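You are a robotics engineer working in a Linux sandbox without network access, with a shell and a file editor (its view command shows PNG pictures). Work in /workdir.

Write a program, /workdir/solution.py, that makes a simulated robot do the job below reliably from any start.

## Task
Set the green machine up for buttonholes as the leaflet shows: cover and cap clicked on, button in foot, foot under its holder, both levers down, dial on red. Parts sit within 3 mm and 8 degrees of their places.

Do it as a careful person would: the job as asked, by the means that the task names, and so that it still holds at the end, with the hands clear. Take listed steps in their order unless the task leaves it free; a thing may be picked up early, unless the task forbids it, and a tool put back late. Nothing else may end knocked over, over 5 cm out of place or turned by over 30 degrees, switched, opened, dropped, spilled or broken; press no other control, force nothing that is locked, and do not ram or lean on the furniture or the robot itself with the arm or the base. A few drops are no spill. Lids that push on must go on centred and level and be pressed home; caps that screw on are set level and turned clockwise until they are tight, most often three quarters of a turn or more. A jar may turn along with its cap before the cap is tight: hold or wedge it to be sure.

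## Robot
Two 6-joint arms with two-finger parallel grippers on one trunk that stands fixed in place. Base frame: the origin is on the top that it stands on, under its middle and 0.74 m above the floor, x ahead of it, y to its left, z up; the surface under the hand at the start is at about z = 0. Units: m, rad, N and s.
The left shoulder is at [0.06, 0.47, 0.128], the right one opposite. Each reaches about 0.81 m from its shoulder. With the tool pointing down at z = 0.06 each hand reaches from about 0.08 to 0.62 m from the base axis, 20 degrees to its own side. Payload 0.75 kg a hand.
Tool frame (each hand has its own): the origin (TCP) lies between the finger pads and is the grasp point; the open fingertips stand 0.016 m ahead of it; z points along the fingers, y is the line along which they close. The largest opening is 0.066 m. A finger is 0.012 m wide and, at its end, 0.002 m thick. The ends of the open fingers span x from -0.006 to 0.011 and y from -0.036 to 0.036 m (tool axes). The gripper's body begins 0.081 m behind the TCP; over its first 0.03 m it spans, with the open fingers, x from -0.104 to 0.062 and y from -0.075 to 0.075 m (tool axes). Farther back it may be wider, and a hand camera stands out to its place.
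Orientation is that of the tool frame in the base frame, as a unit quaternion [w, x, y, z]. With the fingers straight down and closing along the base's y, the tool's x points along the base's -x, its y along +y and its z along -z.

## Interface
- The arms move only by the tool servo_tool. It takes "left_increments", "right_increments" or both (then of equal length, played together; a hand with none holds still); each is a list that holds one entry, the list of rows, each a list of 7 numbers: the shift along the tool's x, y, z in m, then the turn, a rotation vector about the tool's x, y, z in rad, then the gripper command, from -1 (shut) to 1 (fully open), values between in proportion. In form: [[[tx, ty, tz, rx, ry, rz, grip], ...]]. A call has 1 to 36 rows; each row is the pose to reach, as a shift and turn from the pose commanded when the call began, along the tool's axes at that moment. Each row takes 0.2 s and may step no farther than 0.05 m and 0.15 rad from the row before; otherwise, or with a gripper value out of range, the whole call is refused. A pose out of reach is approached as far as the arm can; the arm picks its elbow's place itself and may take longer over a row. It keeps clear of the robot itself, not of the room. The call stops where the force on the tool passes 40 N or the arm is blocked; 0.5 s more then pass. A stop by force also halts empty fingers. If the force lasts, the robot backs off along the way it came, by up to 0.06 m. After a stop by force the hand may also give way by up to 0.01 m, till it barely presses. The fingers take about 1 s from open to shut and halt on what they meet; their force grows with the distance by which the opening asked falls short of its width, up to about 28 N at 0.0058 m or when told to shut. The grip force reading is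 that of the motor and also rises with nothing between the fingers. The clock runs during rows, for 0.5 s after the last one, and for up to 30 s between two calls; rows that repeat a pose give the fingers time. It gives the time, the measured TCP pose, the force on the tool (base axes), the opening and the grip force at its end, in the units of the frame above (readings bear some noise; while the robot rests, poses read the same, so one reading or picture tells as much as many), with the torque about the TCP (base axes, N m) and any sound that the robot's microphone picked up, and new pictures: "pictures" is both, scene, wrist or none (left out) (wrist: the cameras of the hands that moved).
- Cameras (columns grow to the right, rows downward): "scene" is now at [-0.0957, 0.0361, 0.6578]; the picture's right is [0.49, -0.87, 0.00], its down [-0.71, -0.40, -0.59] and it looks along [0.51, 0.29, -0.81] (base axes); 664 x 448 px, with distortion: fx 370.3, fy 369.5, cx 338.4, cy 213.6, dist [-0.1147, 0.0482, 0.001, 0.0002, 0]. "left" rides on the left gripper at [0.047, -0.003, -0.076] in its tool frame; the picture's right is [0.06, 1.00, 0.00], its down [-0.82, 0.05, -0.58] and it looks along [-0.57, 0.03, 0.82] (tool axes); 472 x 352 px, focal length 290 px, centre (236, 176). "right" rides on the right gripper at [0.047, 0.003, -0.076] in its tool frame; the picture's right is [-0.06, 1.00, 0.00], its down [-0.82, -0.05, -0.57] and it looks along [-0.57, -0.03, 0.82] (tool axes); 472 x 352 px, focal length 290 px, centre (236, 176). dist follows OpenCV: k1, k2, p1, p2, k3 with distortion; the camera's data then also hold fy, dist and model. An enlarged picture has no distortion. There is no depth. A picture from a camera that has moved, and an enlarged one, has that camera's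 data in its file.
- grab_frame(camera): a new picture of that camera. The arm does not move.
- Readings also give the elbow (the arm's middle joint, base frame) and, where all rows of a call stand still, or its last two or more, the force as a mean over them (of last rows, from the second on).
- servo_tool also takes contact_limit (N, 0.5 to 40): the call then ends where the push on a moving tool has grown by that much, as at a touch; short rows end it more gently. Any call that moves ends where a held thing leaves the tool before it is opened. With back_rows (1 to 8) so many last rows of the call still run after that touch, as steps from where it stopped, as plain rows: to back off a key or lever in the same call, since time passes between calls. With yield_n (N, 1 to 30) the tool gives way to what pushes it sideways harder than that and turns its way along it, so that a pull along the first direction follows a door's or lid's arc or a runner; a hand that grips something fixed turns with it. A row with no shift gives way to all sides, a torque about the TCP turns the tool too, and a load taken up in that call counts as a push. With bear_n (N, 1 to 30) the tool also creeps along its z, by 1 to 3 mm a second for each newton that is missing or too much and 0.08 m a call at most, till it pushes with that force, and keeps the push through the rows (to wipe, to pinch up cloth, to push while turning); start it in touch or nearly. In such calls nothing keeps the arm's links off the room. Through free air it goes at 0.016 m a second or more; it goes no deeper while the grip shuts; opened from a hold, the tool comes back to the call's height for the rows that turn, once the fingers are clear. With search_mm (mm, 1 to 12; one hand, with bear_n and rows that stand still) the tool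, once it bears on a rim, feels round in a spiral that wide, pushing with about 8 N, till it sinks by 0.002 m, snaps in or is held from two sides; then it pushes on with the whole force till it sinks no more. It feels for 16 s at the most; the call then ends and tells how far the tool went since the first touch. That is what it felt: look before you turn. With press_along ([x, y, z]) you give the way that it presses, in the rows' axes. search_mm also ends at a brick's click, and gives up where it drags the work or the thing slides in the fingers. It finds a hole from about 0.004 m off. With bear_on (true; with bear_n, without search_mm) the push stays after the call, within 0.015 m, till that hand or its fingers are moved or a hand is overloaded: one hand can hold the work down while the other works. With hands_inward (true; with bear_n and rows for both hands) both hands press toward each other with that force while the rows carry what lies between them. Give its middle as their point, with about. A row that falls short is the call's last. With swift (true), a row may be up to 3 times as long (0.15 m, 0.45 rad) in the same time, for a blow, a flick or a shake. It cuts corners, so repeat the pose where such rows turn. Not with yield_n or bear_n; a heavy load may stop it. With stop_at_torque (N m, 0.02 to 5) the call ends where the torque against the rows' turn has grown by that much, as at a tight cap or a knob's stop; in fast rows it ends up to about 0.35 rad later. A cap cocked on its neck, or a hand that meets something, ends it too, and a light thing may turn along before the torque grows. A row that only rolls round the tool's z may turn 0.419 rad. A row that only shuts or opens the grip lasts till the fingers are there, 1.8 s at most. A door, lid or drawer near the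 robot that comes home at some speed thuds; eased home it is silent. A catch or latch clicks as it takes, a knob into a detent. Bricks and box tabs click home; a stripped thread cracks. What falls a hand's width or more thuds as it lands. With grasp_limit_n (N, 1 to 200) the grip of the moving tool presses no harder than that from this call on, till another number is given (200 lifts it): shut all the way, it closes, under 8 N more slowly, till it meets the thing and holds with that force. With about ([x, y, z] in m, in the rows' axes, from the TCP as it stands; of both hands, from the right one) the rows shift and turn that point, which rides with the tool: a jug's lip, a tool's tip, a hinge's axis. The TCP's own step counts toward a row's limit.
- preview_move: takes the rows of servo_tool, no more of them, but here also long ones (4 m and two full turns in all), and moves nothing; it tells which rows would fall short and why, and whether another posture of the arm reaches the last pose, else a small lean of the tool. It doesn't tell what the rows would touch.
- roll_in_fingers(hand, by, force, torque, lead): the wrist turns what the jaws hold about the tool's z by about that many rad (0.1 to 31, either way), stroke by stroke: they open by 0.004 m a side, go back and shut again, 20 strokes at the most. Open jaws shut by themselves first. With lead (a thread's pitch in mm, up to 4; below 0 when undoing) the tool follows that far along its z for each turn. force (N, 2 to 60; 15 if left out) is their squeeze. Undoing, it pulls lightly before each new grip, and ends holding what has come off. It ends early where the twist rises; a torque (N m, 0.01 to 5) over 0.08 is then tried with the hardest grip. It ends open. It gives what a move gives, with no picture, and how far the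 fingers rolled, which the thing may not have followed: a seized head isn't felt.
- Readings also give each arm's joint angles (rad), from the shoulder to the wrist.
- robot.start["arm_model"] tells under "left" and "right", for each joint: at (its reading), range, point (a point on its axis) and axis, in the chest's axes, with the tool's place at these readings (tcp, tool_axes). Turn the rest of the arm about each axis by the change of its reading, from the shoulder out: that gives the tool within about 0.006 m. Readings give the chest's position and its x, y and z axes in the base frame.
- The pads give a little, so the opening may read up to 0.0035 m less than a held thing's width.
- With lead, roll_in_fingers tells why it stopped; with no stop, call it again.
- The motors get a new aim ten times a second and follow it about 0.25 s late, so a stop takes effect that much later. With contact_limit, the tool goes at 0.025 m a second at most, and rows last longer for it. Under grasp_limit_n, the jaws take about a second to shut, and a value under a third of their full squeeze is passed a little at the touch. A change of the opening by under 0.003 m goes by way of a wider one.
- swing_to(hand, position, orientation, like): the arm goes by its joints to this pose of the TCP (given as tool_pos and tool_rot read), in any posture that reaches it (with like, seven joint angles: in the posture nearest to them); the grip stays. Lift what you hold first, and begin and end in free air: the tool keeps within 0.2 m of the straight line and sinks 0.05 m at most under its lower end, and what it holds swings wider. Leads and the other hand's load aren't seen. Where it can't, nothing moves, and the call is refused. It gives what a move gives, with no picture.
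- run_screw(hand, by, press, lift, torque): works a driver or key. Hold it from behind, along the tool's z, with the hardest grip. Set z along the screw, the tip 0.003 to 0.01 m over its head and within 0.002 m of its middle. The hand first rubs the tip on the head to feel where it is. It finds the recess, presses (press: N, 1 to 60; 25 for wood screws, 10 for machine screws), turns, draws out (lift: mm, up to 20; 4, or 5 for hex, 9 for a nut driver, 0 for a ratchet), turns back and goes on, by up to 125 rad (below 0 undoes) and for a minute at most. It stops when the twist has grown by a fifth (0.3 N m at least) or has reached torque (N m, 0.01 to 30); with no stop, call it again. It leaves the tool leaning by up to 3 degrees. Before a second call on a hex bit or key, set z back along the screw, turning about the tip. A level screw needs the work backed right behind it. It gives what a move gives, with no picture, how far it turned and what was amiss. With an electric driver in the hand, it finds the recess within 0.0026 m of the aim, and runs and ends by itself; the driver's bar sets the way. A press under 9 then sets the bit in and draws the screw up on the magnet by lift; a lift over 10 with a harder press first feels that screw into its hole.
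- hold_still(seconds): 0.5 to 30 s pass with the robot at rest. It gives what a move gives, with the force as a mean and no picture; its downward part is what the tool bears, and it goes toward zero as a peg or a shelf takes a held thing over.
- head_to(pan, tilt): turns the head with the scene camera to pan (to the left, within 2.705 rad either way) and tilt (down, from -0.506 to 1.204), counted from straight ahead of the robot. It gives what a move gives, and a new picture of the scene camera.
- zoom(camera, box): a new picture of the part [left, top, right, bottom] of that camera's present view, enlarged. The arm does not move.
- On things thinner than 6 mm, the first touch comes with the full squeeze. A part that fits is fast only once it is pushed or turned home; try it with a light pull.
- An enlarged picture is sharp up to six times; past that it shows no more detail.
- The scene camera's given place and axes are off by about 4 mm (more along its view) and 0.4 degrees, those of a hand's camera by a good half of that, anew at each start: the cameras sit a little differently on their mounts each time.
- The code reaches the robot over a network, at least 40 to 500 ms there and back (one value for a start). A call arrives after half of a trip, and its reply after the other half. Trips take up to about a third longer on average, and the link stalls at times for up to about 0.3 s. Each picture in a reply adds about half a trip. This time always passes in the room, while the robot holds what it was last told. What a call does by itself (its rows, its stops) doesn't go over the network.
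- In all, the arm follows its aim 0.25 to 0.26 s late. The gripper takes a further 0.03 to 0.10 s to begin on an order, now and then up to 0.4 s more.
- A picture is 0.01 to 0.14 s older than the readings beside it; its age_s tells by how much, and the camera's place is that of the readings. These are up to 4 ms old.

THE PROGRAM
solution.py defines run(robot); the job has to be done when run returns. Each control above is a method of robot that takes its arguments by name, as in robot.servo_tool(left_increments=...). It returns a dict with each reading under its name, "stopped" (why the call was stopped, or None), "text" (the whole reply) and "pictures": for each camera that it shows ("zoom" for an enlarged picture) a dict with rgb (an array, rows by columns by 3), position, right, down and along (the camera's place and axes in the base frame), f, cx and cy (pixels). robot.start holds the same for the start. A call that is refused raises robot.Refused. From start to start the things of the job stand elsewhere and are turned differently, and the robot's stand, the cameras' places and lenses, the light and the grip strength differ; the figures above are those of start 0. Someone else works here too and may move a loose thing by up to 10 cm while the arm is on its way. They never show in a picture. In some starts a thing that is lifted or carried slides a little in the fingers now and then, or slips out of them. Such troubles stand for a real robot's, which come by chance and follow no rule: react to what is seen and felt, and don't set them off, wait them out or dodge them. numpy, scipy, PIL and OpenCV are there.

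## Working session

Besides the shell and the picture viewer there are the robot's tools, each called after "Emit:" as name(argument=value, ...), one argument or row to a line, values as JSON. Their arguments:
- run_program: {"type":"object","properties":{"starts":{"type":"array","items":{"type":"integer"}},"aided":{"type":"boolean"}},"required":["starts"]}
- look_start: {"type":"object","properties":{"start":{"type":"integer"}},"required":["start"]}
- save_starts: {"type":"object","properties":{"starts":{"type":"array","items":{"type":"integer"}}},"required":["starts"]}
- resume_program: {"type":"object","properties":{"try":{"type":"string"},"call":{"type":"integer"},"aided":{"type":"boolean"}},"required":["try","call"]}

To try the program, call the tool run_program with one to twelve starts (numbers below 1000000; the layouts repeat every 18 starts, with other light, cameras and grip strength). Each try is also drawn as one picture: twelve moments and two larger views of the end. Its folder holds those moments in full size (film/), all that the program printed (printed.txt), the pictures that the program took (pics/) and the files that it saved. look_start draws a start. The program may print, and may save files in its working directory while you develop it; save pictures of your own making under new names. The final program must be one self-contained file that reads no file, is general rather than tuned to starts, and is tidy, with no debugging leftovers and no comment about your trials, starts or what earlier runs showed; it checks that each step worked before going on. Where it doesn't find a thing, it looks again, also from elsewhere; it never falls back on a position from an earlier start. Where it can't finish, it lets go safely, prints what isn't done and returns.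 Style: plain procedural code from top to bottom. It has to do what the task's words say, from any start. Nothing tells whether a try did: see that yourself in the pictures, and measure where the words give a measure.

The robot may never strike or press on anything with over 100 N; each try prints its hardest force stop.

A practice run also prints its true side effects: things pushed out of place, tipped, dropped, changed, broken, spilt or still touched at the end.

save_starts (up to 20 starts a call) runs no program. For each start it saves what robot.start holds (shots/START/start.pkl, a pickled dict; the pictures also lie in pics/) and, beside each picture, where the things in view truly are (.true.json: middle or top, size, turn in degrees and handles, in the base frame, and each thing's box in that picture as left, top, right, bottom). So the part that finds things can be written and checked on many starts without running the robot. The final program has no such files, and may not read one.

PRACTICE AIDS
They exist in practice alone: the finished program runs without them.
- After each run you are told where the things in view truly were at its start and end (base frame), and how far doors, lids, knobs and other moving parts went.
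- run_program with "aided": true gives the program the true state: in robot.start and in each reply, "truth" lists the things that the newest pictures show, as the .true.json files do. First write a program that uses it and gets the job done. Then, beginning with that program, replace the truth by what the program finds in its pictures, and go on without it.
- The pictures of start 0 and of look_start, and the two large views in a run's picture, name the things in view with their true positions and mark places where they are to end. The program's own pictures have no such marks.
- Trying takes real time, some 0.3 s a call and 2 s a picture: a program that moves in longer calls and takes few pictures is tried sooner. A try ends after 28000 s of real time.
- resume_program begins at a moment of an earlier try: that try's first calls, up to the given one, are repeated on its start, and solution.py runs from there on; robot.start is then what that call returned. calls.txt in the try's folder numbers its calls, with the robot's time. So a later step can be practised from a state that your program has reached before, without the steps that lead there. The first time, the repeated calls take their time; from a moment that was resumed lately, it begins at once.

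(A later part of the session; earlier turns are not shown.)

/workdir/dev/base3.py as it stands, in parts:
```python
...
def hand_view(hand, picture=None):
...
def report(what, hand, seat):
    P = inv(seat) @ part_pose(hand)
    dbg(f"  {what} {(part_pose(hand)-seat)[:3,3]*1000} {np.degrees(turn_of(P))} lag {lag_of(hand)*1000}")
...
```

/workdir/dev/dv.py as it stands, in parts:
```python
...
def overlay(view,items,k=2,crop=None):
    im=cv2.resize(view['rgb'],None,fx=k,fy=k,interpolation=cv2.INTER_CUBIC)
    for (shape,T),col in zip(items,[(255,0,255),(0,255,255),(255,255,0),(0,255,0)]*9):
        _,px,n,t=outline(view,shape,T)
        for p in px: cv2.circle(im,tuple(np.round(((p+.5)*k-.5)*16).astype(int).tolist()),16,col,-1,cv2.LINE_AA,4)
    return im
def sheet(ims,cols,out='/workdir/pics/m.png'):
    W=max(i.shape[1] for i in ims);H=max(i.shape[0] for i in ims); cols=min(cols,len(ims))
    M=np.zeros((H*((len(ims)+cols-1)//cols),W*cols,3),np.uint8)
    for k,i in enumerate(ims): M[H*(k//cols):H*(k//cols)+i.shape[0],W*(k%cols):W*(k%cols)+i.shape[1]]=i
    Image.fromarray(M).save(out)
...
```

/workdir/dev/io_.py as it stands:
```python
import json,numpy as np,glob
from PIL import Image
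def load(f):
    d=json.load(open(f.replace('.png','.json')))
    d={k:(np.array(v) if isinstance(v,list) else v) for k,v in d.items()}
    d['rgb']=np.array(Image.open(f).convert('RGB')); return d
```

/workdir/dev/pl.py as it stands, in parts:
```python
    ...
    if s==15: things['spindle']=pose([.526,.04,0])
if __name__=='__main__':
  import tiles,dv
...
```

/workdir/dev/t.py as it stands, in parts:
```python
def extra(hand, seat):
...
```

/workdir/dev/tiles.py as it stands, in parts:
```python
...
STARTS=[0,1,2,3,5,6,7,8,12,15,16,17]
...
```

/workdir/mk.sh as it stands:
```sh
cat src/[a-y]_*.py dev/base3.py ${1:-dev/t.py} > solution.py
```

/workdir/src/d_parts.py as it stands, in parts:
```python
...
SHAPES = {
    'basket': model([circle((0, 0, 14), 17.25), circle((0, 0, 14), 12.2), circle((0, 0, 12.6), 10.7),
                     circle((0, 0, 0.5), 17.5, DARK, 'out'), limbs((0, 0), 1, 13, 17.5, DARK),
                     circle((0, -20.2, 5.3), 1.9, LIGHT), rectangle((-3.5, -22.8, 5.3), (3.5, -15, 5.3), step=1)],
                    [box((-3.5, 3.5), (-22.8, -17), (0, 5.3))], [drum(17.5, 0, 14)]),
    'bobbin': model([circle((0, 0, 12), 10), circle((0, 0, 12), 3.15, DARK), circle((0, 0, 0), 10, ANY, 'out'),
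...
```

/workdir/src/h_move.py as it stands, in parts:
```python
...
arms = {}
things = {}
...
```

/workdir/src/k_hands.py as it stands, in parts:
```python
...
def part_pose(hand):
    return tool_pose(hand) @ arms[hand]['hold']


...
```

```bash
cd /workdir; sleep 20; cat /tmp/a.txt
```

```text
found ['stands', 'machine', 'others', 'leaflet', 'cam', 'bobbin', 'reel', 'button', 'felt', 'foot', 'basket', 'spindle', 'cap', 'cover', 'rest'] [297.7  34.6   0. ] [ 0.   0.  -0.3]
== cam
  end  seat [342.3 -61.8 236.8]
== spindle
  end  seat [ 343.5 -155.7  224. ]
== felt
TROUBLE no room to take the felt
== reel
  end  seat [ 343.5 -155.7  248.6]
== cap
  end  seat [ 343.5 -155.7  302.6]
cpu 78.20971775054932 robot s 244.70000000000002
```

Emit:
run_program(
  starts=[0,3,2],
  aided=true,
)

```text
start 0: the program ran to its end; ended at 243 s after 119 calls; force stops 0; side effects: none; picture: runs/015_start0/film.png
truly, at the start (base frame, m): black bobbin basket middle [0.07, 0.141, 0.007], turned -141.0 degrees; plastic bobbin middle [0.296, 0.265, 0.006], turned 155.0 degrees; yellow buttonhole cam middle [0.256, 0.112, 0.008], turned -82.0 degrees; long spool spindle middle [0.238, 0.234, 0.045], turned 180.0 degrees; red felt washer middle [0.363, 0.36, 0.016], turned -81.0 degrees; silk reel middle [0.35, 0.494, 0.027], turned 57.0 degrees; grey sliding foot middle [0.218, 0.332, 0.005], turned 21.0 degrees; coat button middle [0.373, 0.299, 0.017], turned -81.0 degrees; smoked well cover middle [0.366, 0.203, 0.006], turned 17.0 degrees; reel cap middle [0.171, 0.206, 0.008], turned 29.0 degrees; green pattern dial middle [0.285, -0.162, 0.156], turned to -60.0 degrees (shut -60.0, open 60.0); small parts rest middle [0.363, 0.36, 0.01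], turned -81.0 degrees; red trip lever middle [0.383, 0.057, 0.132], slid to 0.0 (shut 0.0, open 0.036); spare machine foot holder middle [0.353, 0.032, 0.114], slid to 0.0 (shut 0.0, open 0.009); buttonhole leaflet middle [0.577, 0.299, 0.133], turned -91.0 degrees; cream lifter lever middle [0.326, -0.038, 0.153], turned to 0.0 degrees (shut 0.0, open 55.0)
truly, at the end (base frame, m): plastic bobbin middle [0.304, 0.032, 0.062], turned 12.0 degrees; yellow buttonhole cam middle [0.256, 0.112, 0.008], turned -82.0 degrees; long spool spindle middle [0.238, 0.234, 0.045], turned 180.0 degrees; red felt washer middle [0.363, 0.36, 0.016], turned -81.0 degrees; silk reel middle [0.35, 0.494, 0.027], turned 57.0 degrees; grey sliding foot middle [0.218, 0.332, 0.005], turned 21.0 degrees; coat button middle [0.373, 0.299, 0.017], turned -81.0 degrees; smoked well cover middle [0.304, 0.031, 0.075], turned -90.0 degrees; reel cap middle [0.171, 0.206, 0.008], turned 29.0 degrees; cream lifter lever middle [0.326, -0.038, 0.153], turned to 0.0 degrees (shut 0.0, open 55.0); red trip lever middle [0.383, 0.057, 0.13], slid to 0.0026 (shut 0.0, open 0.036); green pattern dial middle [0.285, -0.162, 0.156], turned to -60.0 degrees (shut -60.0, open 60.0); small parts rest middle [0.363, 0.36, 0.01], turned -81.0 degrees; buttonhole leaflet middle [0.577, 0.299, 0.133], turned -91.0 degrees
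truly, parts that move: green pattern dial turns from -60 (shut) to 60 (open) degrees: -60 at the start, -60 to -60 on the way, -60 at the end; red trip lever slides from 0 (shut) to 36 (open) mm: 0 at the start, 0 to 2.6 on the way, 2.6 at the end; spare machine foot holder slides from 0 (shut) to 9 (open) mm: 0 at the start, 0 to 0 on the way, 0 at the end; cream lifter lever turns from 0 (shut) to 55 (open) degrees: 0 at the start, 0 to 0 on the way, 0 at the end
aw103 tilt1
  #15 sight machine 0.79 tool [ 0.1 -0.3  0.1] 0.1 
  seen [0.6 0.7 6.3] [ 0.6  0.5 -0.1] lag [ 4.   5.2 -4.   0.1  7.8 12.2]
  #16 sight machine 0.84 tool [-0.1  0.  -0.1] 0.1 
  end truth [304.  32.] z57 yaw102 tilt0 seat [296.8  37.7  57. ]
== cover
  #17 sight cover 0.92 tool [-0.3 -0.8  0.4] 0.1 at [358.1 209.1   0. ] 107 truth [366. 203.] z0 yaw107 tilt0
  #18 sight cover 0.86 tool [-0.1  0.1  0.1] 0.1 at [358.2 209.2   0. ] 107 truth [366. 203.] z0 yaw107 tilt0
  #19 feel 0.80 gap 26.9 d [ 0.5 -0.  -0.1] [0.  0.1 0. ] at [358.4 207.5  29.6] yaw107 tilt0.5 truth [366. 202.] z30 yaw107 tilt0
  #20 feel 0.82 gap 26.9 d [-0.   0.   0.1] [ 0.  -0.1  0.1] at [161.9 151.3  27.2] yaw90 tilt0.3 truth [169. 144.] z27 yaw90 tilt0
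  #21 sight cover 0.94 tool [-0.   0.1 -0.2] 0.0 at [160.  149.5   0. ] 90 truth [167. 142.] z0 yaw91 tilt0
  #22 sight cover 0.87 tool [-0.1  0.7 -0.3] 0.3 at [160.1 149.6   0. ] 90 truth [167. 142.] z0 yaw91 tilt0
  #23 sight cover 0.80 tool [-0.1  0.2 -0.3] 0.1 at [160.2 149.9   0. ] 90 truth [167. 142.] z0 yaw91 tilt0
  #24 feel 0.96 gap 26.9 d [-0.3  0.   0.2] [-0.1 -0.   0.2] at [161.3 151.1  28.1] yaw90 tilt0.2 truth [168. 143.] z29 yaw91 tilt0
  #25 feel 0.93 gap 26.9 d [-0.   0.1  0.4] [-0.1 -0.1  0. ] at [269.6  37.3  93.2] yaw-1 tilt0.6 truth [277.  31.] z94 yaw0 tilt1
  #25 sight machine 0.80 tool [ 0.5 -0.6  0.2] 0.2 
  #26 feel 0.82 gap 26.9 d [-0.1  0.   0.1] [-0.  -0.1 -0.1] at [297.2  38.1  76.1] yaw-1 tilt0.2 truth [304.  32.] z77 yaw0 tilt0
  #26 sight machine 0.74 tool [0.1 0.1 0.1] 0.1 
  down [ 1.  -0.5 -0.8] [ 0.3 -0.1  0.1] lag [  2.7 -18.1 -15.7   4.4  11.5   4.5]
  #27 feel 0.92 gap 26.9 d [ 0.  -0.5 -1.5] [0.3 0.9 0. ] at [297.   37.7  70.3] yaw-0 tilt1.2 truth [304.  31.] z70 yaw0 tilt1
  #27 sight machine 0.74 tool [-0.6 -0.1  0.1] 0.1 
  seen [-0.4 -0.1  0.6] [ 0.4 -1.   0.2] lag [  2.7 -18.1 -15.7   4.4  11.5   4.5]
    ! heard: snap
  press 0.006 [-0.3 -0.2 -0.7] [ 0.2 -0.7  0.2] lag [ -4.3 -20.2 -20.3  17.5  27.3  -3.1]
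  press 0.012 [-0.3 -0.2 -1.1] [-0.3 -0.8  0.1] lag [ -4.4 -32.5 -18.6  17.4  28.7   2. ]
  press 0.018 [ 0.2 -0.2 -2.2] [-0.6 -1.2  0.1] lag [ -5.7 -41.3 -17.8  22.5  32.9   0.3]
  #28 feel 0.77 gap 26.9 d [ 0.4  0.1 -0.8] [-0.   1.1  0.1] at [296.8  37.5  68.5] yaw-1 tilt2.4 truth [304.  31.] z69 yaw0 tilt1
  #28 sight machine 0.82 tool [ 0.  -0.1  0.5] 0.1 
  #29 sight machine 0.71 tool [ 0.2  0.  -0.3] 0.1 
  end truth [304.  31.] z70 yaw0 tilt0 seat [296.8  37.7  69.8]

start 3: the program ran to its end; ended at 196 s after 70 calls; force stops 0; side effects: gm pin is still touched; picture: runs/015_start3/film.png
truly, at the start (base frame, m): black bobbin basket middle [0.241, 0.406, 0.007], turned -58.0 degrees; plastic bobbin middle [0.148, 0.307, 0.006], turned 166.0 degrees; yellow buttonhole cam middle [0.257, 0.253, 0.008], turned -4.0 degrees; long spool spindle middle [0.156, 0.217, 0.047], turned 9.0 degrees; red felt washer middle [0.375, 0.34, 0.016], turned -87.0 degrees; silk reel middle [0.238, 0.325, 0.027], turned 42.0 degrees; grey sliding foot middle [0.213, 0.093, 0.005], turned 109.0 degrees; coat button middle [0.378, 0.278, 0.017], turned -87.0 degrees; smoked well cover middle [0.142, 0.197, 0.006], turned -123.0 degrees; reel cap middle [0.24, 0.166, 0.008], turned 98.0 degrees; green pattern dial middle [0.285, -0.162, 0.156], turned to -60.0 degrees (shut -60.0, open 60.0); red trip lever middle [0.383, 0.057, 0.132], slid to 0.0 (shut 0.0, open 0.036); small parts rest middle [0.375, 0.34, 0.01], turned -87.0 degrees; buttonhole leaflet middle [0.533, 0.247, 0.133], turned -86.0 degrees; spare machine foot holder middle [0.353, 0.032, 0.114], slid to 0.0 (shut 0.0, open 0.009); cream lifter lever middle [0.326, -0.038, 0.153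], turned to 0.0 degrees (shut 0.0, open 55.0)
truly, at the end (base frame, m): black bobbin basket middle [0.241, 0.406, 0.007], turned -58.0 degrees; plastic bobbin middle [0.148, 0.307, 0.006], turned 166.0 degrees; yellow buttonhole cam middle [0.349, -0.064, 0.245], turned -88.0 degrees; long spool spindle middle [0.155, 0.216, 0.065], turned 10.0 degrees; red felt washer middle [0.375, 0.34, 0.016], turned -87.0 degrees; silk reel middle [0.238, 0.325, 0.027], turned 42.0 degrees; grey sliding foot middle [0.213, 0.093, 0.005], turned 109.0 degrees; coat button middle [0.378, 0.278, 0.017], turned -87.0 degrees; smoked well cover middle [0.142, 0.197, 0.005], turned -123.0 degrees; reel cap middle [0.24, 0.166, 0.008], turned 98.0 degrees; small parts rest middle [0.375, 0.34, 0.01], turned -87.0 degrees; spare machine foot holder middle [0.353, 0.032, 0.114], slid to 0.0 (shut 0.0, open 0.009); red trip lever middle [0.383, 0.057, 0.132], slid to 0.0 (shut 0.0, open 0.036); cream lifter lever middle [0.326, -0.038, 0.153], turned to 0.0 degrees (shut 0.0, open 55.0); buttonhole leaflet middle [0.533, 0.247, 0.133], turned -86.0 degrees; green pattern dial middle [0.285, -0.162, 0.156], turned to -60.0 degrees (shut -60.0, open 60.0)
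truly, parts that move: green pattern dial turns from -60 (shut) to 60 (open) degrees: -60 at the start, -60 to -60 on the way, -60 at the end; red trip lever slides from 0 (shut) to 36 (open) mm: 0 at the start, 0 to 0 on the way, 0 at the end; spare machine foot holder slides from 0 (shut) to 9 (open) mm: 0 at the start, 0 to 0 on the way, 0 at the end; cream lifter lever turns from 0 (shut) to 55 (open) degrees: 0 at the start, 0 to 0 on the way, 0 at the end
.    0. ] 85 truth [257. 253.] z0 yaw86 tilt0
  #7 feel 0.81 gap 34.7 d [-1.2 -0.1 -0.1] [-0.   0.   0.1] at [251.6 256.7  30.3] yaw85 tilt0.3 truth [257. 254.] z30 yaw86 tilt0
  #8 feel 0.77 gap 34.7 d [-0.  -0.  -0.2] [ 0.1 -0.2 -0.2] at [340.9 -62.7 270. ] yaw-1 tilt0.9 truth [349. -64.] z269 yaw-1 tilt1
  #8 sight machine 0.00 tool [0. 0. 0.] 0.0 
  #9 feel 0.75 gap 34.7 d [ 0.1  0.  -0.1] [-0.1 -0.1  0. ] at [342.1 -60.8 247.4] yaw-0 tilt0.2 truth [351. -63.] z247 yaw0 tilt0
  #9 sight machine 0.00 tool [0. 0. 0.] 0.0 
  down [-2.2 -0.1  4.8] [ 0.2 -0.1  0.1] lag [ -7.1   3.5 -27.2   5.8  10.7 -10.5]
  stirred [-2.1 -0.   0.5] [ 0.2  0.  -0.3] lag [ -7.1   6.5 -18.5   6.    5.6  -1.9]
  home [-2.1 -0.1  0.5] [-0.2  0.  -0.5] lag [ -5.2   9.6 -35.2   5.1  12.1  -4.1]
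  #10 feel 0.76 gap 34.7 d [-0.   0.   0.1] [ 0.   0.  -0.2] at [340.2 -62.  237.2] yaw-1 tilt0.3 truth [349. -64.] z237 yaw-1 tilt0
  #10 sight machine 0.78 tool [ 1.6  0.4 -0.1] 0.2 
  seen [-0.4  0.3  0.3] [-0.3 -0.  -0.1] lag [ -5.2   9.6 -35.2   5.1  12.1  -4.1]
  #11 sight machine 0.61 tool [-0.1 -0.  -0. ] 0.0 
  end truth [349. -64.] z237 yaw2 tilt0 seat [342.3 -61.8 236.8]
== spindle
  #12 sight spindle 0.74 tool [ 4.4 -0.5 -2.5] 0.3 at [151.3 219.2   0. ] 0 truth [156. 217.] z2 yaw99 tilt0
  #13 sight spindle 0.75 tool [ 0.  -0.1 -0.4] 0.0 at [151.2 218.9   0. ] 0 truth [156. 217.] z2 yaw99 tilt0
Traceback (most recent call last):
  File "solution.py", line 1608, in run
    hand = fetch(name); put_on(hand)
  File "solution.py", line 1462, in fetch
    hand, then = take(name)
                 ~~~~^^^^^^
  File "solution.py", line 1423, in take
    feel(hand, hand_view(hand))
    ~~~~^^^^^^^^^^^^^^^^^^^^^^^
  File "solution.py", line 1579, in feel
    h0 = arms[hand]['hold']; m = _feel(hand, view); after(hand); h = arms[hand]['hold']; P = part_pose(hand)
                                 ~~~~~^^^^^^^^^^^^
  File "solution.py", line 1381, in feel
    free = np.hstack([freedoms(pivot, (0.001, 0.0005, 0.001), (0.01, 0.02, 0.005), tool[:3, :3]), spin])
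ValueError: all the input arrays must have same number of dimensions, but the array at index 0 has 2 dimension(s) and the array at index 1 has 1 dimension(s)

start 2: the program ran to its end; ended at 308 s after 154 calls; force stops 0; side effects: none; picture: runs/015_start2/film.png
truly, at the start (base frame, m): black bobbin basket middle [0.12, 0.209, 0.007], turned 71.0 degrees; plastic bobbin middle [0.24, 0.442, 0.006], turned -12.0 degrees; yellow buttonhole cam middle [0.232, 0.363, 0.008], turned 46.0 degrees; long spool spindle middle [0.383, 0.414, 0.045], turned 86.0 degrees; red felt washer middle [0.376, 0.283, 0.016], turned -93.0 degrees; silk reel middle [0.307, 0.212, 0.027], turned -157.0 degrees; grey sliding foot middle [0.243, 0.082, 0.005], turned -166.0 degrees; coat button middle [0.374, 0.222, 0.017], turned -93.0 degrees; smoked well cover middle [0.232, 0.231, 0.006], turned -158.0 degrees; reel cap middle [0.311, 0.266, 0.008], turned 102.0 degrees; green pattern dial middle [0.285, -0.162, 0.156], turned to -60.0 degrees (shut -60.0, open 60.0); red trip lever middle [0.383, 0.057, 0.132], slid to 0.0 (shut 0.0, open 0.036); small parts rest middle [0.376, 0.283, 0.01], turned -93.0 degrees; spare machine foot holder middle [0.353, 0.032, 0.114], slid to 0.0 (shut 0.0, open 0.009); buttonhole leaflet middle [0.571, 0.312, 0.133], turned -90.0 degrees; cream lifter lever middle [0.326, -0.038, 0.153], turned to 0.0 degrees (shut 0.0, open 55.0)
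truly, at the end (base frame, m): plastic bobbin middle [0.304, 0.032, 0.062], turned -103.0 degrees; yellow buttonhole cam middle [0.232, 0.363, 0.008], turned 46.0 degrees; long spool spindle middle [0.383, 0.414, 0.045], turned 86.0 degrees; red felt washer middle [0.376, 0.283, 0.016], turned -93.0 degrees; silk reel middle [0.307, 0.212, 0.027], turned -157.0 degrees; grey sliding foot middle [0.376, 0.035, 0.077], turned -89.0 degrees; coat button middle [0.374, 0.222, 0.017], turned -93.0 degrees; smoked well cover middle [0.304, 0.031, 0.075], turned -90.0 degrees; reel cap middle [0.311, 0.266, 0.008], turned 102.0 degrees; spare machine foot holder middle [0.353, 0.032, 0.114], slid to 0.0 (shut 0.0, open 0.009); cream lifter lever middle [0.326, -0.038, 0.153], turned to 0.0 degrees (shut 0.0, open 55.0); red trip lever middle [0.383, 0.057, 0.132], slid to 0.0 (shut 0.0, open 0.036); green pattern dial middle [0.285, -0.162, 0.156], turned to -60.0 degrees (shut -60.0, open 60.0); small parts rest middle [0.376, 0.283, 0.01], turned -93.0 degrees; buttonhole leaflet middle [0.571, 0.312, 0.133], turned -90.0 degrees
truly, parts that move: green pattern dial turns from -60 (shut) to 60 (open) degrees: -60 at the start, -60 to -60 on the way, -60 at the end; red trip lever slides from 0 (shut) to 36 (open) mm: 0 at the start, 0 to 0 on the way, 0 at the end; spare machine foot holder slides from 0 (shut) to 9 (open) mm: 0 at the start, 0 to 0 on the way, 0 at the end; cream lifter lever turns from 0 (shut) to 55 (open) degrees: 0 at the start, 0 to 0 on the way, 0 at the end
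0.8 -1.  -1.7] [-0.7 -1.3 -0.2] lag [ -8.5 -38.9 -10.7  24.   24.1   1. ]
  #28 feel 0.78 gap 26.9 d [-0.1 -0.3  0.1] [0.1 0.1 0.1] at [304.7  31.3  67.9] yaw-0 tilt1.6 truth [304.  31.] z69 yaw0 tilt2
  #28 sight machine 0.76 tool [-0.   0.   0.1] 0.0 
  #29 sight machine 0.71 tool [ 0.3 -0.2  0.3] 0.1 
  end truth [304.  31.] z70 yaw0 tilt0 seat [303.9  32.1  69.8]
== foot
  #30 sight foot 0.85 tool [ 0.  -0.3 -0.2] 0.0 at [240.2  84.1   0. ] -76 truth [243.  82.] z0 yaw-76 tilt0
  #31 sight foot 0.84 tool [ 0.1 -0.2  0.3] 0.1 at [240.1  84.2   0. ] -76 truth [243.  82.] z0 yaw-76 tilt0
  #32 feel 0.77 gap 19.8 d [-0.7  0.  -1.4] [ 0.  -0.4 -0.1] at [239.8  83.   31.5] yaw-76 tilt0.6 truth [242.  82.] z31 yaw-76 tilt0
  #33 feel 0.78 gap 19.8 d [ 0.5  0.  -0.1] [-0.  -0.2  0.1] at [220.1 210.   30. ] yaw-90 tilt0.3 truth [222. 207.] z30 yaw270 tilt0
  #34 sight foot 0.84 tool [-0.   0.1  0. ] 0.0 at [221.6 209.5   0. ] -89 truth [223. 207.] z0 yaw-89 tilt0
  #35 sight foot 0.74 tool [0.9 0.5 0.2] 0.1 at [220.9 208.4   0. ] -90 truth [223. 207.] z0 yaw-89 tilt0
  #36 sight foot 0.72 tool [ 0.1 -0.1 -0.1] 0.0 at [220.7 209.    0. ] -89 truth [223. 207.] z0 yaw-89 tilt0
  #37 feel 0.69 gap 19.8 d [ 0.6 -0.1 -0.1] [ 0.1  0.1 -0.1] at [221.1 208.4  29.5] yaw-89 tilt0.4 truth [223. 207.] z29 yaw-89 tilt1
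  #38 feel 0.77 gap 19.8 d [-0.5  0.  -0.8] [-0.   0.1  0. ] at [377.5  97.8  79. ] yaw0 tilt0.8 truth [379. 100.] z78 yaw0 tilt0
  #38 sight machine 0.92 tool [-0.5  0.5  0.3] 0.2 
  #39 feel 0.64 gap 19.8 d [ 0.1  0.2 -0.4] [ 0.2  0.1 -0.2] at [375.7  34.3  76.8] yaw1 tilt0.2 truth [378.  36.] z74 yaw0 tilt1
  #39 sight machine 0.55 tool [0.3 0.2 0.1] 0.0 
  down [ 1.4 -0.7  1.7] [-0.2 -0.6  0. ] lag [  2.1 -20.7  -7.   12.4   5.1  -2.3]
  stirred [ 2.3 -1.4  2.1] [-0.6 -1.1 -0.2] lag [  5.   -0.4 -13.    6.5   5.5   6.8]
  #40 feel 0.80 gap 19.8 d [-0.8  0.3  4.4] [-0.7  0.2  0.6] at [378.5  31.2  72.4] yaw-1 tilt0.4 truth [378.  33.] z73 yaw-1 tilt1
  #40 sight machine 0.57 tool [-0.1  0.1 -0.1] 0.0 
  down [ 0.3  1.1 -1.3] [-0.  -0.3  0.5] lag [  3.9 -15.8  -6.5   4.3   4.3  -5.8]
  #41 feel 0.76 gap 19.8 d [-0.4  0.1  0.5] [-0.1 -0.2  0.1] at [376.3  32.9  70.5] yaw0 tilt0.1 truth [376.  35.] z72 yaw1 tilt1
  #41 sight machine 0.64 tool [-0.1 -0.1 -0.1] 0.1 
  seen [ 0.3  0.9 -2. ] [-0.  -0.1  0.3] lag [  3.9 -15.8  -6.5   4.3   4.3  -5.8]
  #42 sight machine 0.67 tool [-0.   0.1 -0.2] 0.0 
  end truth [376.  35.] z72 yaw1 tilt0 seat [375.9  31.9  72.4]
```

```bash
cd /workdir; head -32 runs/015_start0/printed.txt | cut -c1-170; echo; head -40 runs/015_start2/printed.txt | cut -c1-170; head -8 runs/015_start3/printed.txt | cut -c1-170
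cat > dev/vw.py <<'E'
# python vw.py RUN cols scale n1 n2 ... : hand pictures with the models as estimated afterwards
from dv import *
def entries(run):
    out={}
    for e in pickle.load(open(f'/workdir/runs/{run}/log.pkl','rb')):
        if e['kind']=='pic': out[e['n']]=e
    return out
def restore(e,after=True):
    h=e['hand']; arms.clear(); arms[h]=dict(e.get('arm2',e['arm']) if after else e['arm']); things.clear(); things.update(e.get('things2',e['things']) if after else e['things'])
    return h,hand_view(h,{**e['pic'],'rgb':cv2.imdecode(e['png'],1)})
def drawn(e,k=1,plain=False):
    h,v=restore(e); a=arms[h]
    items=[(SHAPES[n],T) for n,T in things.items() if n not in ('stands','others','leaflet',a['load'])]
    if a['load']: items=[(SHAPES[a['load']],part_pose(h))]+items
    im=overlay(v,[] if plain else items,k); cv2.putText(im,f"#{e['n']}",(3,16),0,.6,(255,255,0),2); return im
if __name__=='__main__':
    cols,k=int(sys.argv[1]),float(sys.argv[2]); ims=[]
    for a in sys.argv[3:]:
        if '_' in a: E=entries(a)
        else: ims.append(drawn(E[int(a.rstrip('p'))],k,a.endswith('p')))
    sheet(ims,cols)
E
python dev/vw.py 4 1 015_start0 3 6 7 8 9 13 14 15 16 26 29 015_start3 8 9 10 015_start2 39 41
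```

```text
found ['stands', 'machine', 'others', 'leaflet', 'cam', 'bobbin', 'reel', 'button', 'felt', 'foot', 'basket', 'spindle', 'cap', 'cover', 'rest'] [296.8  37.7   0. ] [ 0. 
  #0 sight machine 0.63 tool [-3.8  0.1  3. ] 1.9 
  #1 sight machine 0.85 tool [ 0.6  3.4 -2.9] 3.8 
  #2 sight machine 0.84 tool [-1.2  0.7 -1.6] 0.1 
== basket
  #3 sight basket 0.85 tool [ 0.7 -0.9  0.1] 0.1 at [ 66.5 149.4   0. ] -51 truth [ 70. 141.] z0 yaw-51 tilt0
  #4 sight basket 0.84 tool [-0.   0.  -0.1] 0.0 at [ 66.5 149.6   0. ] -51 truth [ 70. 141.] z0 yaw-51 tilt0
  #5 feel 0.92 gap 33.5 d [ 0.2  0.  -0.2] [0.  0.1 0. ] at [ 65.8 149.6  30.6] yaw-51 tilt0.1 truth [ 70. 141.] z30 yaw-52 tilt2
  #6 feel 0.83 gap 33.5 d [-0.1  0.   0.2] [ 0.  -0.2  0. ] at [280.4  35.5  96.1] yaw-1 tilt0.4 truth [287.  27.] z95 yaw-1 tilt2
  #6 sight machine 0.86 tool [-0.5  0.3 -0. ] 0.1 
  #7 feel 0.88 gap 33.5 d [-0.1  0.   0.3] [ 0.  -0.2  0. ] at [296.8  39.   62.6] yaw-0 tilt0.5 truth [304.  30.] z63 yaw-1 tilt1
  #7 sight machine 0.81 tool [0.2 0.2 0. ] 0.0 
  down [ 0.1 -2.6  3. ] [-1.2 -0.1  0.2] lag [  1.5 -26.1  -7.3   3.9  11.6  -0.6]
  stirred [-0.1 -1.1 -0.8] [-1.  -0.3  0.1] lag [ 2.9 11.5 -7.8  0.8 11.6  5.5]
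  #8 feel 0.85 gap 33.5 d [-0.2  0.   0.3] [ 0.  -0.3  0. ] at [296.7  36.6  54.4] yaw-0 tilt1.0 truth [304.  28.] z55 yaw-1 tilt0
  #8 sight machine 0.77 tool [ 0.1  0.1 -0.1] 0.1 
  seen [ 0.1 -1.  -1.2] [-1.   0.   0.2] lag [ 2.9 11.5 -7.8  0.8 11.6  5.5]
  #9 sight machine 0.86 tool [ 0.1 -0.1 -0. ] 0.1 
  end truth [304.  28.] z55 yaw4 tilt0 seat [296.8  37.7  55.5]
== bobbin
  #10 sight bobbin 0.89 tool [ 0.3 -0.4 -0.9] 0.2 at [289.3 269.7   0. ] -116 truth [296. 265.] z0 yaw245 tilt0
  #11 sight bobbin 0.91 tool [ 0.  -0.1  0.1] 0.0 at [289.2 269.7   0. ] 5 truth [296. 265.] z0 yaw245 tilt0
  #12 feel 0.90 gap 19.1 d [-0.  -0.   0.2] [-0.7  0.   1. ] at [288.2 270.5  30.9] yaw3 tilt0.2 truth [295. 265.] z31 yaw243 tilt0
  #13 feel 0.83 gap 19.1 d [ 0.   0.1 -0.2] [-0.2  0.1  0.3] at [282.4  38.7  97.4] yaw-137 tilt0.5 truth [290.  33.] z97 yaw103 tilt1
  #13 sight machine 0.87 tool [0.3 0.8 0.5] 0.2 
  #14 feel 0.86 gap 19.1 d [-0.  -0.   0.1] [-0.1  0.   0.2] at [294.2  37.   70.9] yaw-137 tilt0.3 truth [301.  31.] z70 yaw103 tilt0
  #14 sight machine 0.79 tool [ 0.1  0.2 -0.1] 0.1 
  down [ 1.9 -2.4 10.8] [0.7 0.3 0.2] lag [ -0.1 -18.5 -15.5  10.3  16.2   3.2]
  stirred [0.6 0.9 6. ] [0.5 0.5 0.1] lag [ 4.   5.2 -4.   0.1  7.8 12.2]
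  #15 feel 0.90 gap 19.1 d [ 0.  -0.  -0.2] [-0.1  0.   0.1] at [297.3  38.7  63.1] yaw-137 tilt0.8 truth [305.  32.] z63 yaw103 tilt1
  #15 sight machine 0.79 tool [ 0.1 -0.3  0.1] 0.1 
  seen [0.6 0.7 6.3] [ 0.6  0.5 -0.1] lag [ 4.   5.2 -4.   0.1  7.8 12.2]

found ['stands', 'machine', 'others', 'leaflet', 'cam', 'bobbin', 'reel', 'button', 'felt', 'foot', 'basket', 'spindle', 'cap', 'cover', 'rest'] [303.9  32.1   0. ] [ 0. 
  #0 sight machine 0.71 tool [-5.5 -7.3  3.6] 3.4 
  #1 sight machine 0.86 tool [ 0.4  1.1 -0.2] 1.4 
  #2 sight machine 0.84 tool [-0.4  0.6 -1.1] 0.2 
== basket
  #3 sight basket 0.79 tool [-0.3 -1.4  0.6] 0.4 at [119.  207.5   0. ] 161 truth [120. 209.] z0 yaw161 tilt0
  #4 sight basket 0.81 tool [ 0.  -0.  -0.5] 0.0 at [119.1 207.6   0. ] 161 truth [120. 209.] z0 yaw161 tilt0
  #5 feel 0.93 gap 33.8 d [ 0.7  0.  -1.3] [0.1 0.5 0. ] at [118.2 206.7  30.8] yaw161 tilt0.5 truth [119. 208.] z29 yaw159 tilt4
  #6 feel 0.84 gap 33.8 d [-0.1 -0.  -0.1] [ 0.  -0.1  0. ] at [286.6  33.1  95.9] yaw-0 tilt0.5 truth [287.  31.] z94 yaw-2 tilt3
  #6 sight machine 0.86 tool [ 0.6  0.8 -0.2] 0.2 
  #7 feel 0.85 gap 33.8 d [ 0.  -0.  -0.1] [ 0.  -0.1  0. ] at [303.8  32.5  62.7] yaw0 tilt0.2 truth [304.  29.] z61 yaw-2 tilt3
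  #7 sight machine 0.85 tool [-0.1 -0.3 -0.2] 0.1 
  down [-0.  -0.9  0.1] [-0.  -0.2 -0.1] lag [ -2.  -19.8  -7.8   9.5   4.9   1.9]
  #8 feel 0.86 gap 33.8 d [-0.2  0.1  0.5] [ 0.1 -0.1  0. ] at [304.   31.1  55.1] yaw-0 tilt0.1 truth [304.  28.] z54 yaw-2 tilt3
  #8 sight machine 0.80 tool [ 0.1  0.1 -0.1] 0.0 
  seen [ 0.1 -0.9 -0.5] [ 0.1 -0.1 -0.1] lag [ -2.  -19.8  -7.8   9.5   4.9   1.9]
  #9 sight machine 0.84 tool [0.2 0.  0.1] 0.0 
  end truth [304.  28.] z55 yaw-1 tilt0 seat [303.9  32.1  55.5]
== bobbin
  #10 sight bobbin 0.83 tool [-1.3 -0.2 -0.5] 0.2 at [241.2 443.    0. ] -101 truth [240. 442.] z0 yaw78 tilt0
  #11 sight bobbin 0.89 tool [-0.2 -0.  -0.5] 0.1 at [241.1 442.9   0. ] 79 truth [240. 442.] z0 yaw78 tilt0
  #12 feel 0.85 gap 19.1 d [0.1 0.  0. ] [-0.3  0.1  0.5] at [242.  442.3  30.2] yaw79 tilt0.1 truth [241. 442.] z31 yaw79 tilt0
  #13 feel 0.86 gap 19.1 d [ 0.   0.  -0.2] [-0.   0.1  0.1] at [289.   32.4  99.6] yaw-15 tilt0.7 truth [290.  32.] z100 yaw-15 tilt0
  #13 sight machine 0.85 tool [0.7 0.2 1.2] 0.2 
  #14 feel 0.83 gap 19.1 d [-0.  -0.1  0. ] [-0.   0.   0.1] at [303.9  32.   73.7] yaw-15 tilt0.1 truth [304.  32.] z73 yaw-15 tilt0
  #14 sight machine 0.78 tool [-0.2  0.2 -0.1] 0.1 
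  down [ 0.4 -0.4  5.1] [-0.2 -0.2  0.1] lag [ -2.3 -17.5 -12.6   7.2   9.2  -1.4]
  #15 feel 0.89 gap 19.1 d [ 0.1 -0.1 -0.4] [-0.1  0.1  0.1] at [304.2  31.7  62.5] yaw-15 tilt0.4 truth [304.  31.] z62 yaw-15 tilt0
  #15 sight machine 0.82 tool [-0.1 -0.3  0. ] 0.0 
  seen [ 0.2 -0.7  5.5] [-0.1 -0.4 -0. ] lag [ -2.3 -17.5 -12.6   7.2   9.2  -1.4]
  #16 sight machine 0.84 tool [ 0.1 -0.  -0.1] 0.0 
  end truth [304.  32.] z57 yaw-13 tilt0 seat [303.9  32.1  57. ]
== cover
  #17 sight cover 0.78 tool [-0.2 -0.4  0.1] 0.1 at [232.6 232.    0. ] -68 truth [232. 231.] z0 yaw-68 tilt0
  #18 sight cover 0.84 tool [ 0.1 -0.2  0.4] 0.1 at [232.7 231.5   0. ] -68 truth [232. 231.] z0 yaw-68 tilt0
  #19 feel 0.93 gap 26.9 d [-0.4 -0.  -0.8] [-0.   0.1  0.1] at [234.  231.2  30.6] yaw-68 tilt0.3 truth [233. 231.] z31 yaw-68 tilt0
  #20 feel 0.83 gap 26.9 d [ 0.1  0.  -0.1] [ 0.   0.2 -0. ] at [220.6 209.3  30.1] yaw-0 tilt0.3 truth [220. 209.] z30 yaw0 tilt1
  #21 sight cover 0.85 tool [ 0.1 -0.   0.1] 0.1 at [220.3 209.9   0. ] 0 truth [220. 209.] z0 yaw0 tilt0
  #22 sight cover 0.88 tool [-0.2  0.1  0.1] 0.1 at [221.1 209.8   0. ] -0 truth [220. 209.] z0 yaw0 tilt0
  #23 sight cover 0.84 tool [0.2 0.3 0.2] 0.1 at [221.1 209.5   0. ] -0 truth [220. 209.] z0 yaw0 tilt0
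found ['stands', 'machine', 'others', 'leaflet', 'cam', 'bobbin', 'reel', 'button', 'felt', 'foot', 'basket', 'spindle', 'cap', 'cover', 'rest'] [297.7  34.5   0. ] [ 0. 
  #0 sight machine 0.71 tool [-2.1 10.4 -8.8] 2.6 
  #1 sight machine 0.79 tool [-0.5  1.6  7.9] 2.1 
  #2 sight machine 0.81 tool [-1.4  0.  -0.2] 0.3 
  #3 sight machine 0.86 tool [-11.7  -2.5  -1.8] 4.0 
  #4 sight machine 0.64 tool [2.2 1.1 0.9] 1.0 
== cam
  #5 sight cam 0.81 tool [-0.1 -0.  -0.6] 0.1 at [252.2 256.    0. ] 85 truth [257. 253.] z0 yaw86 tilt0
```

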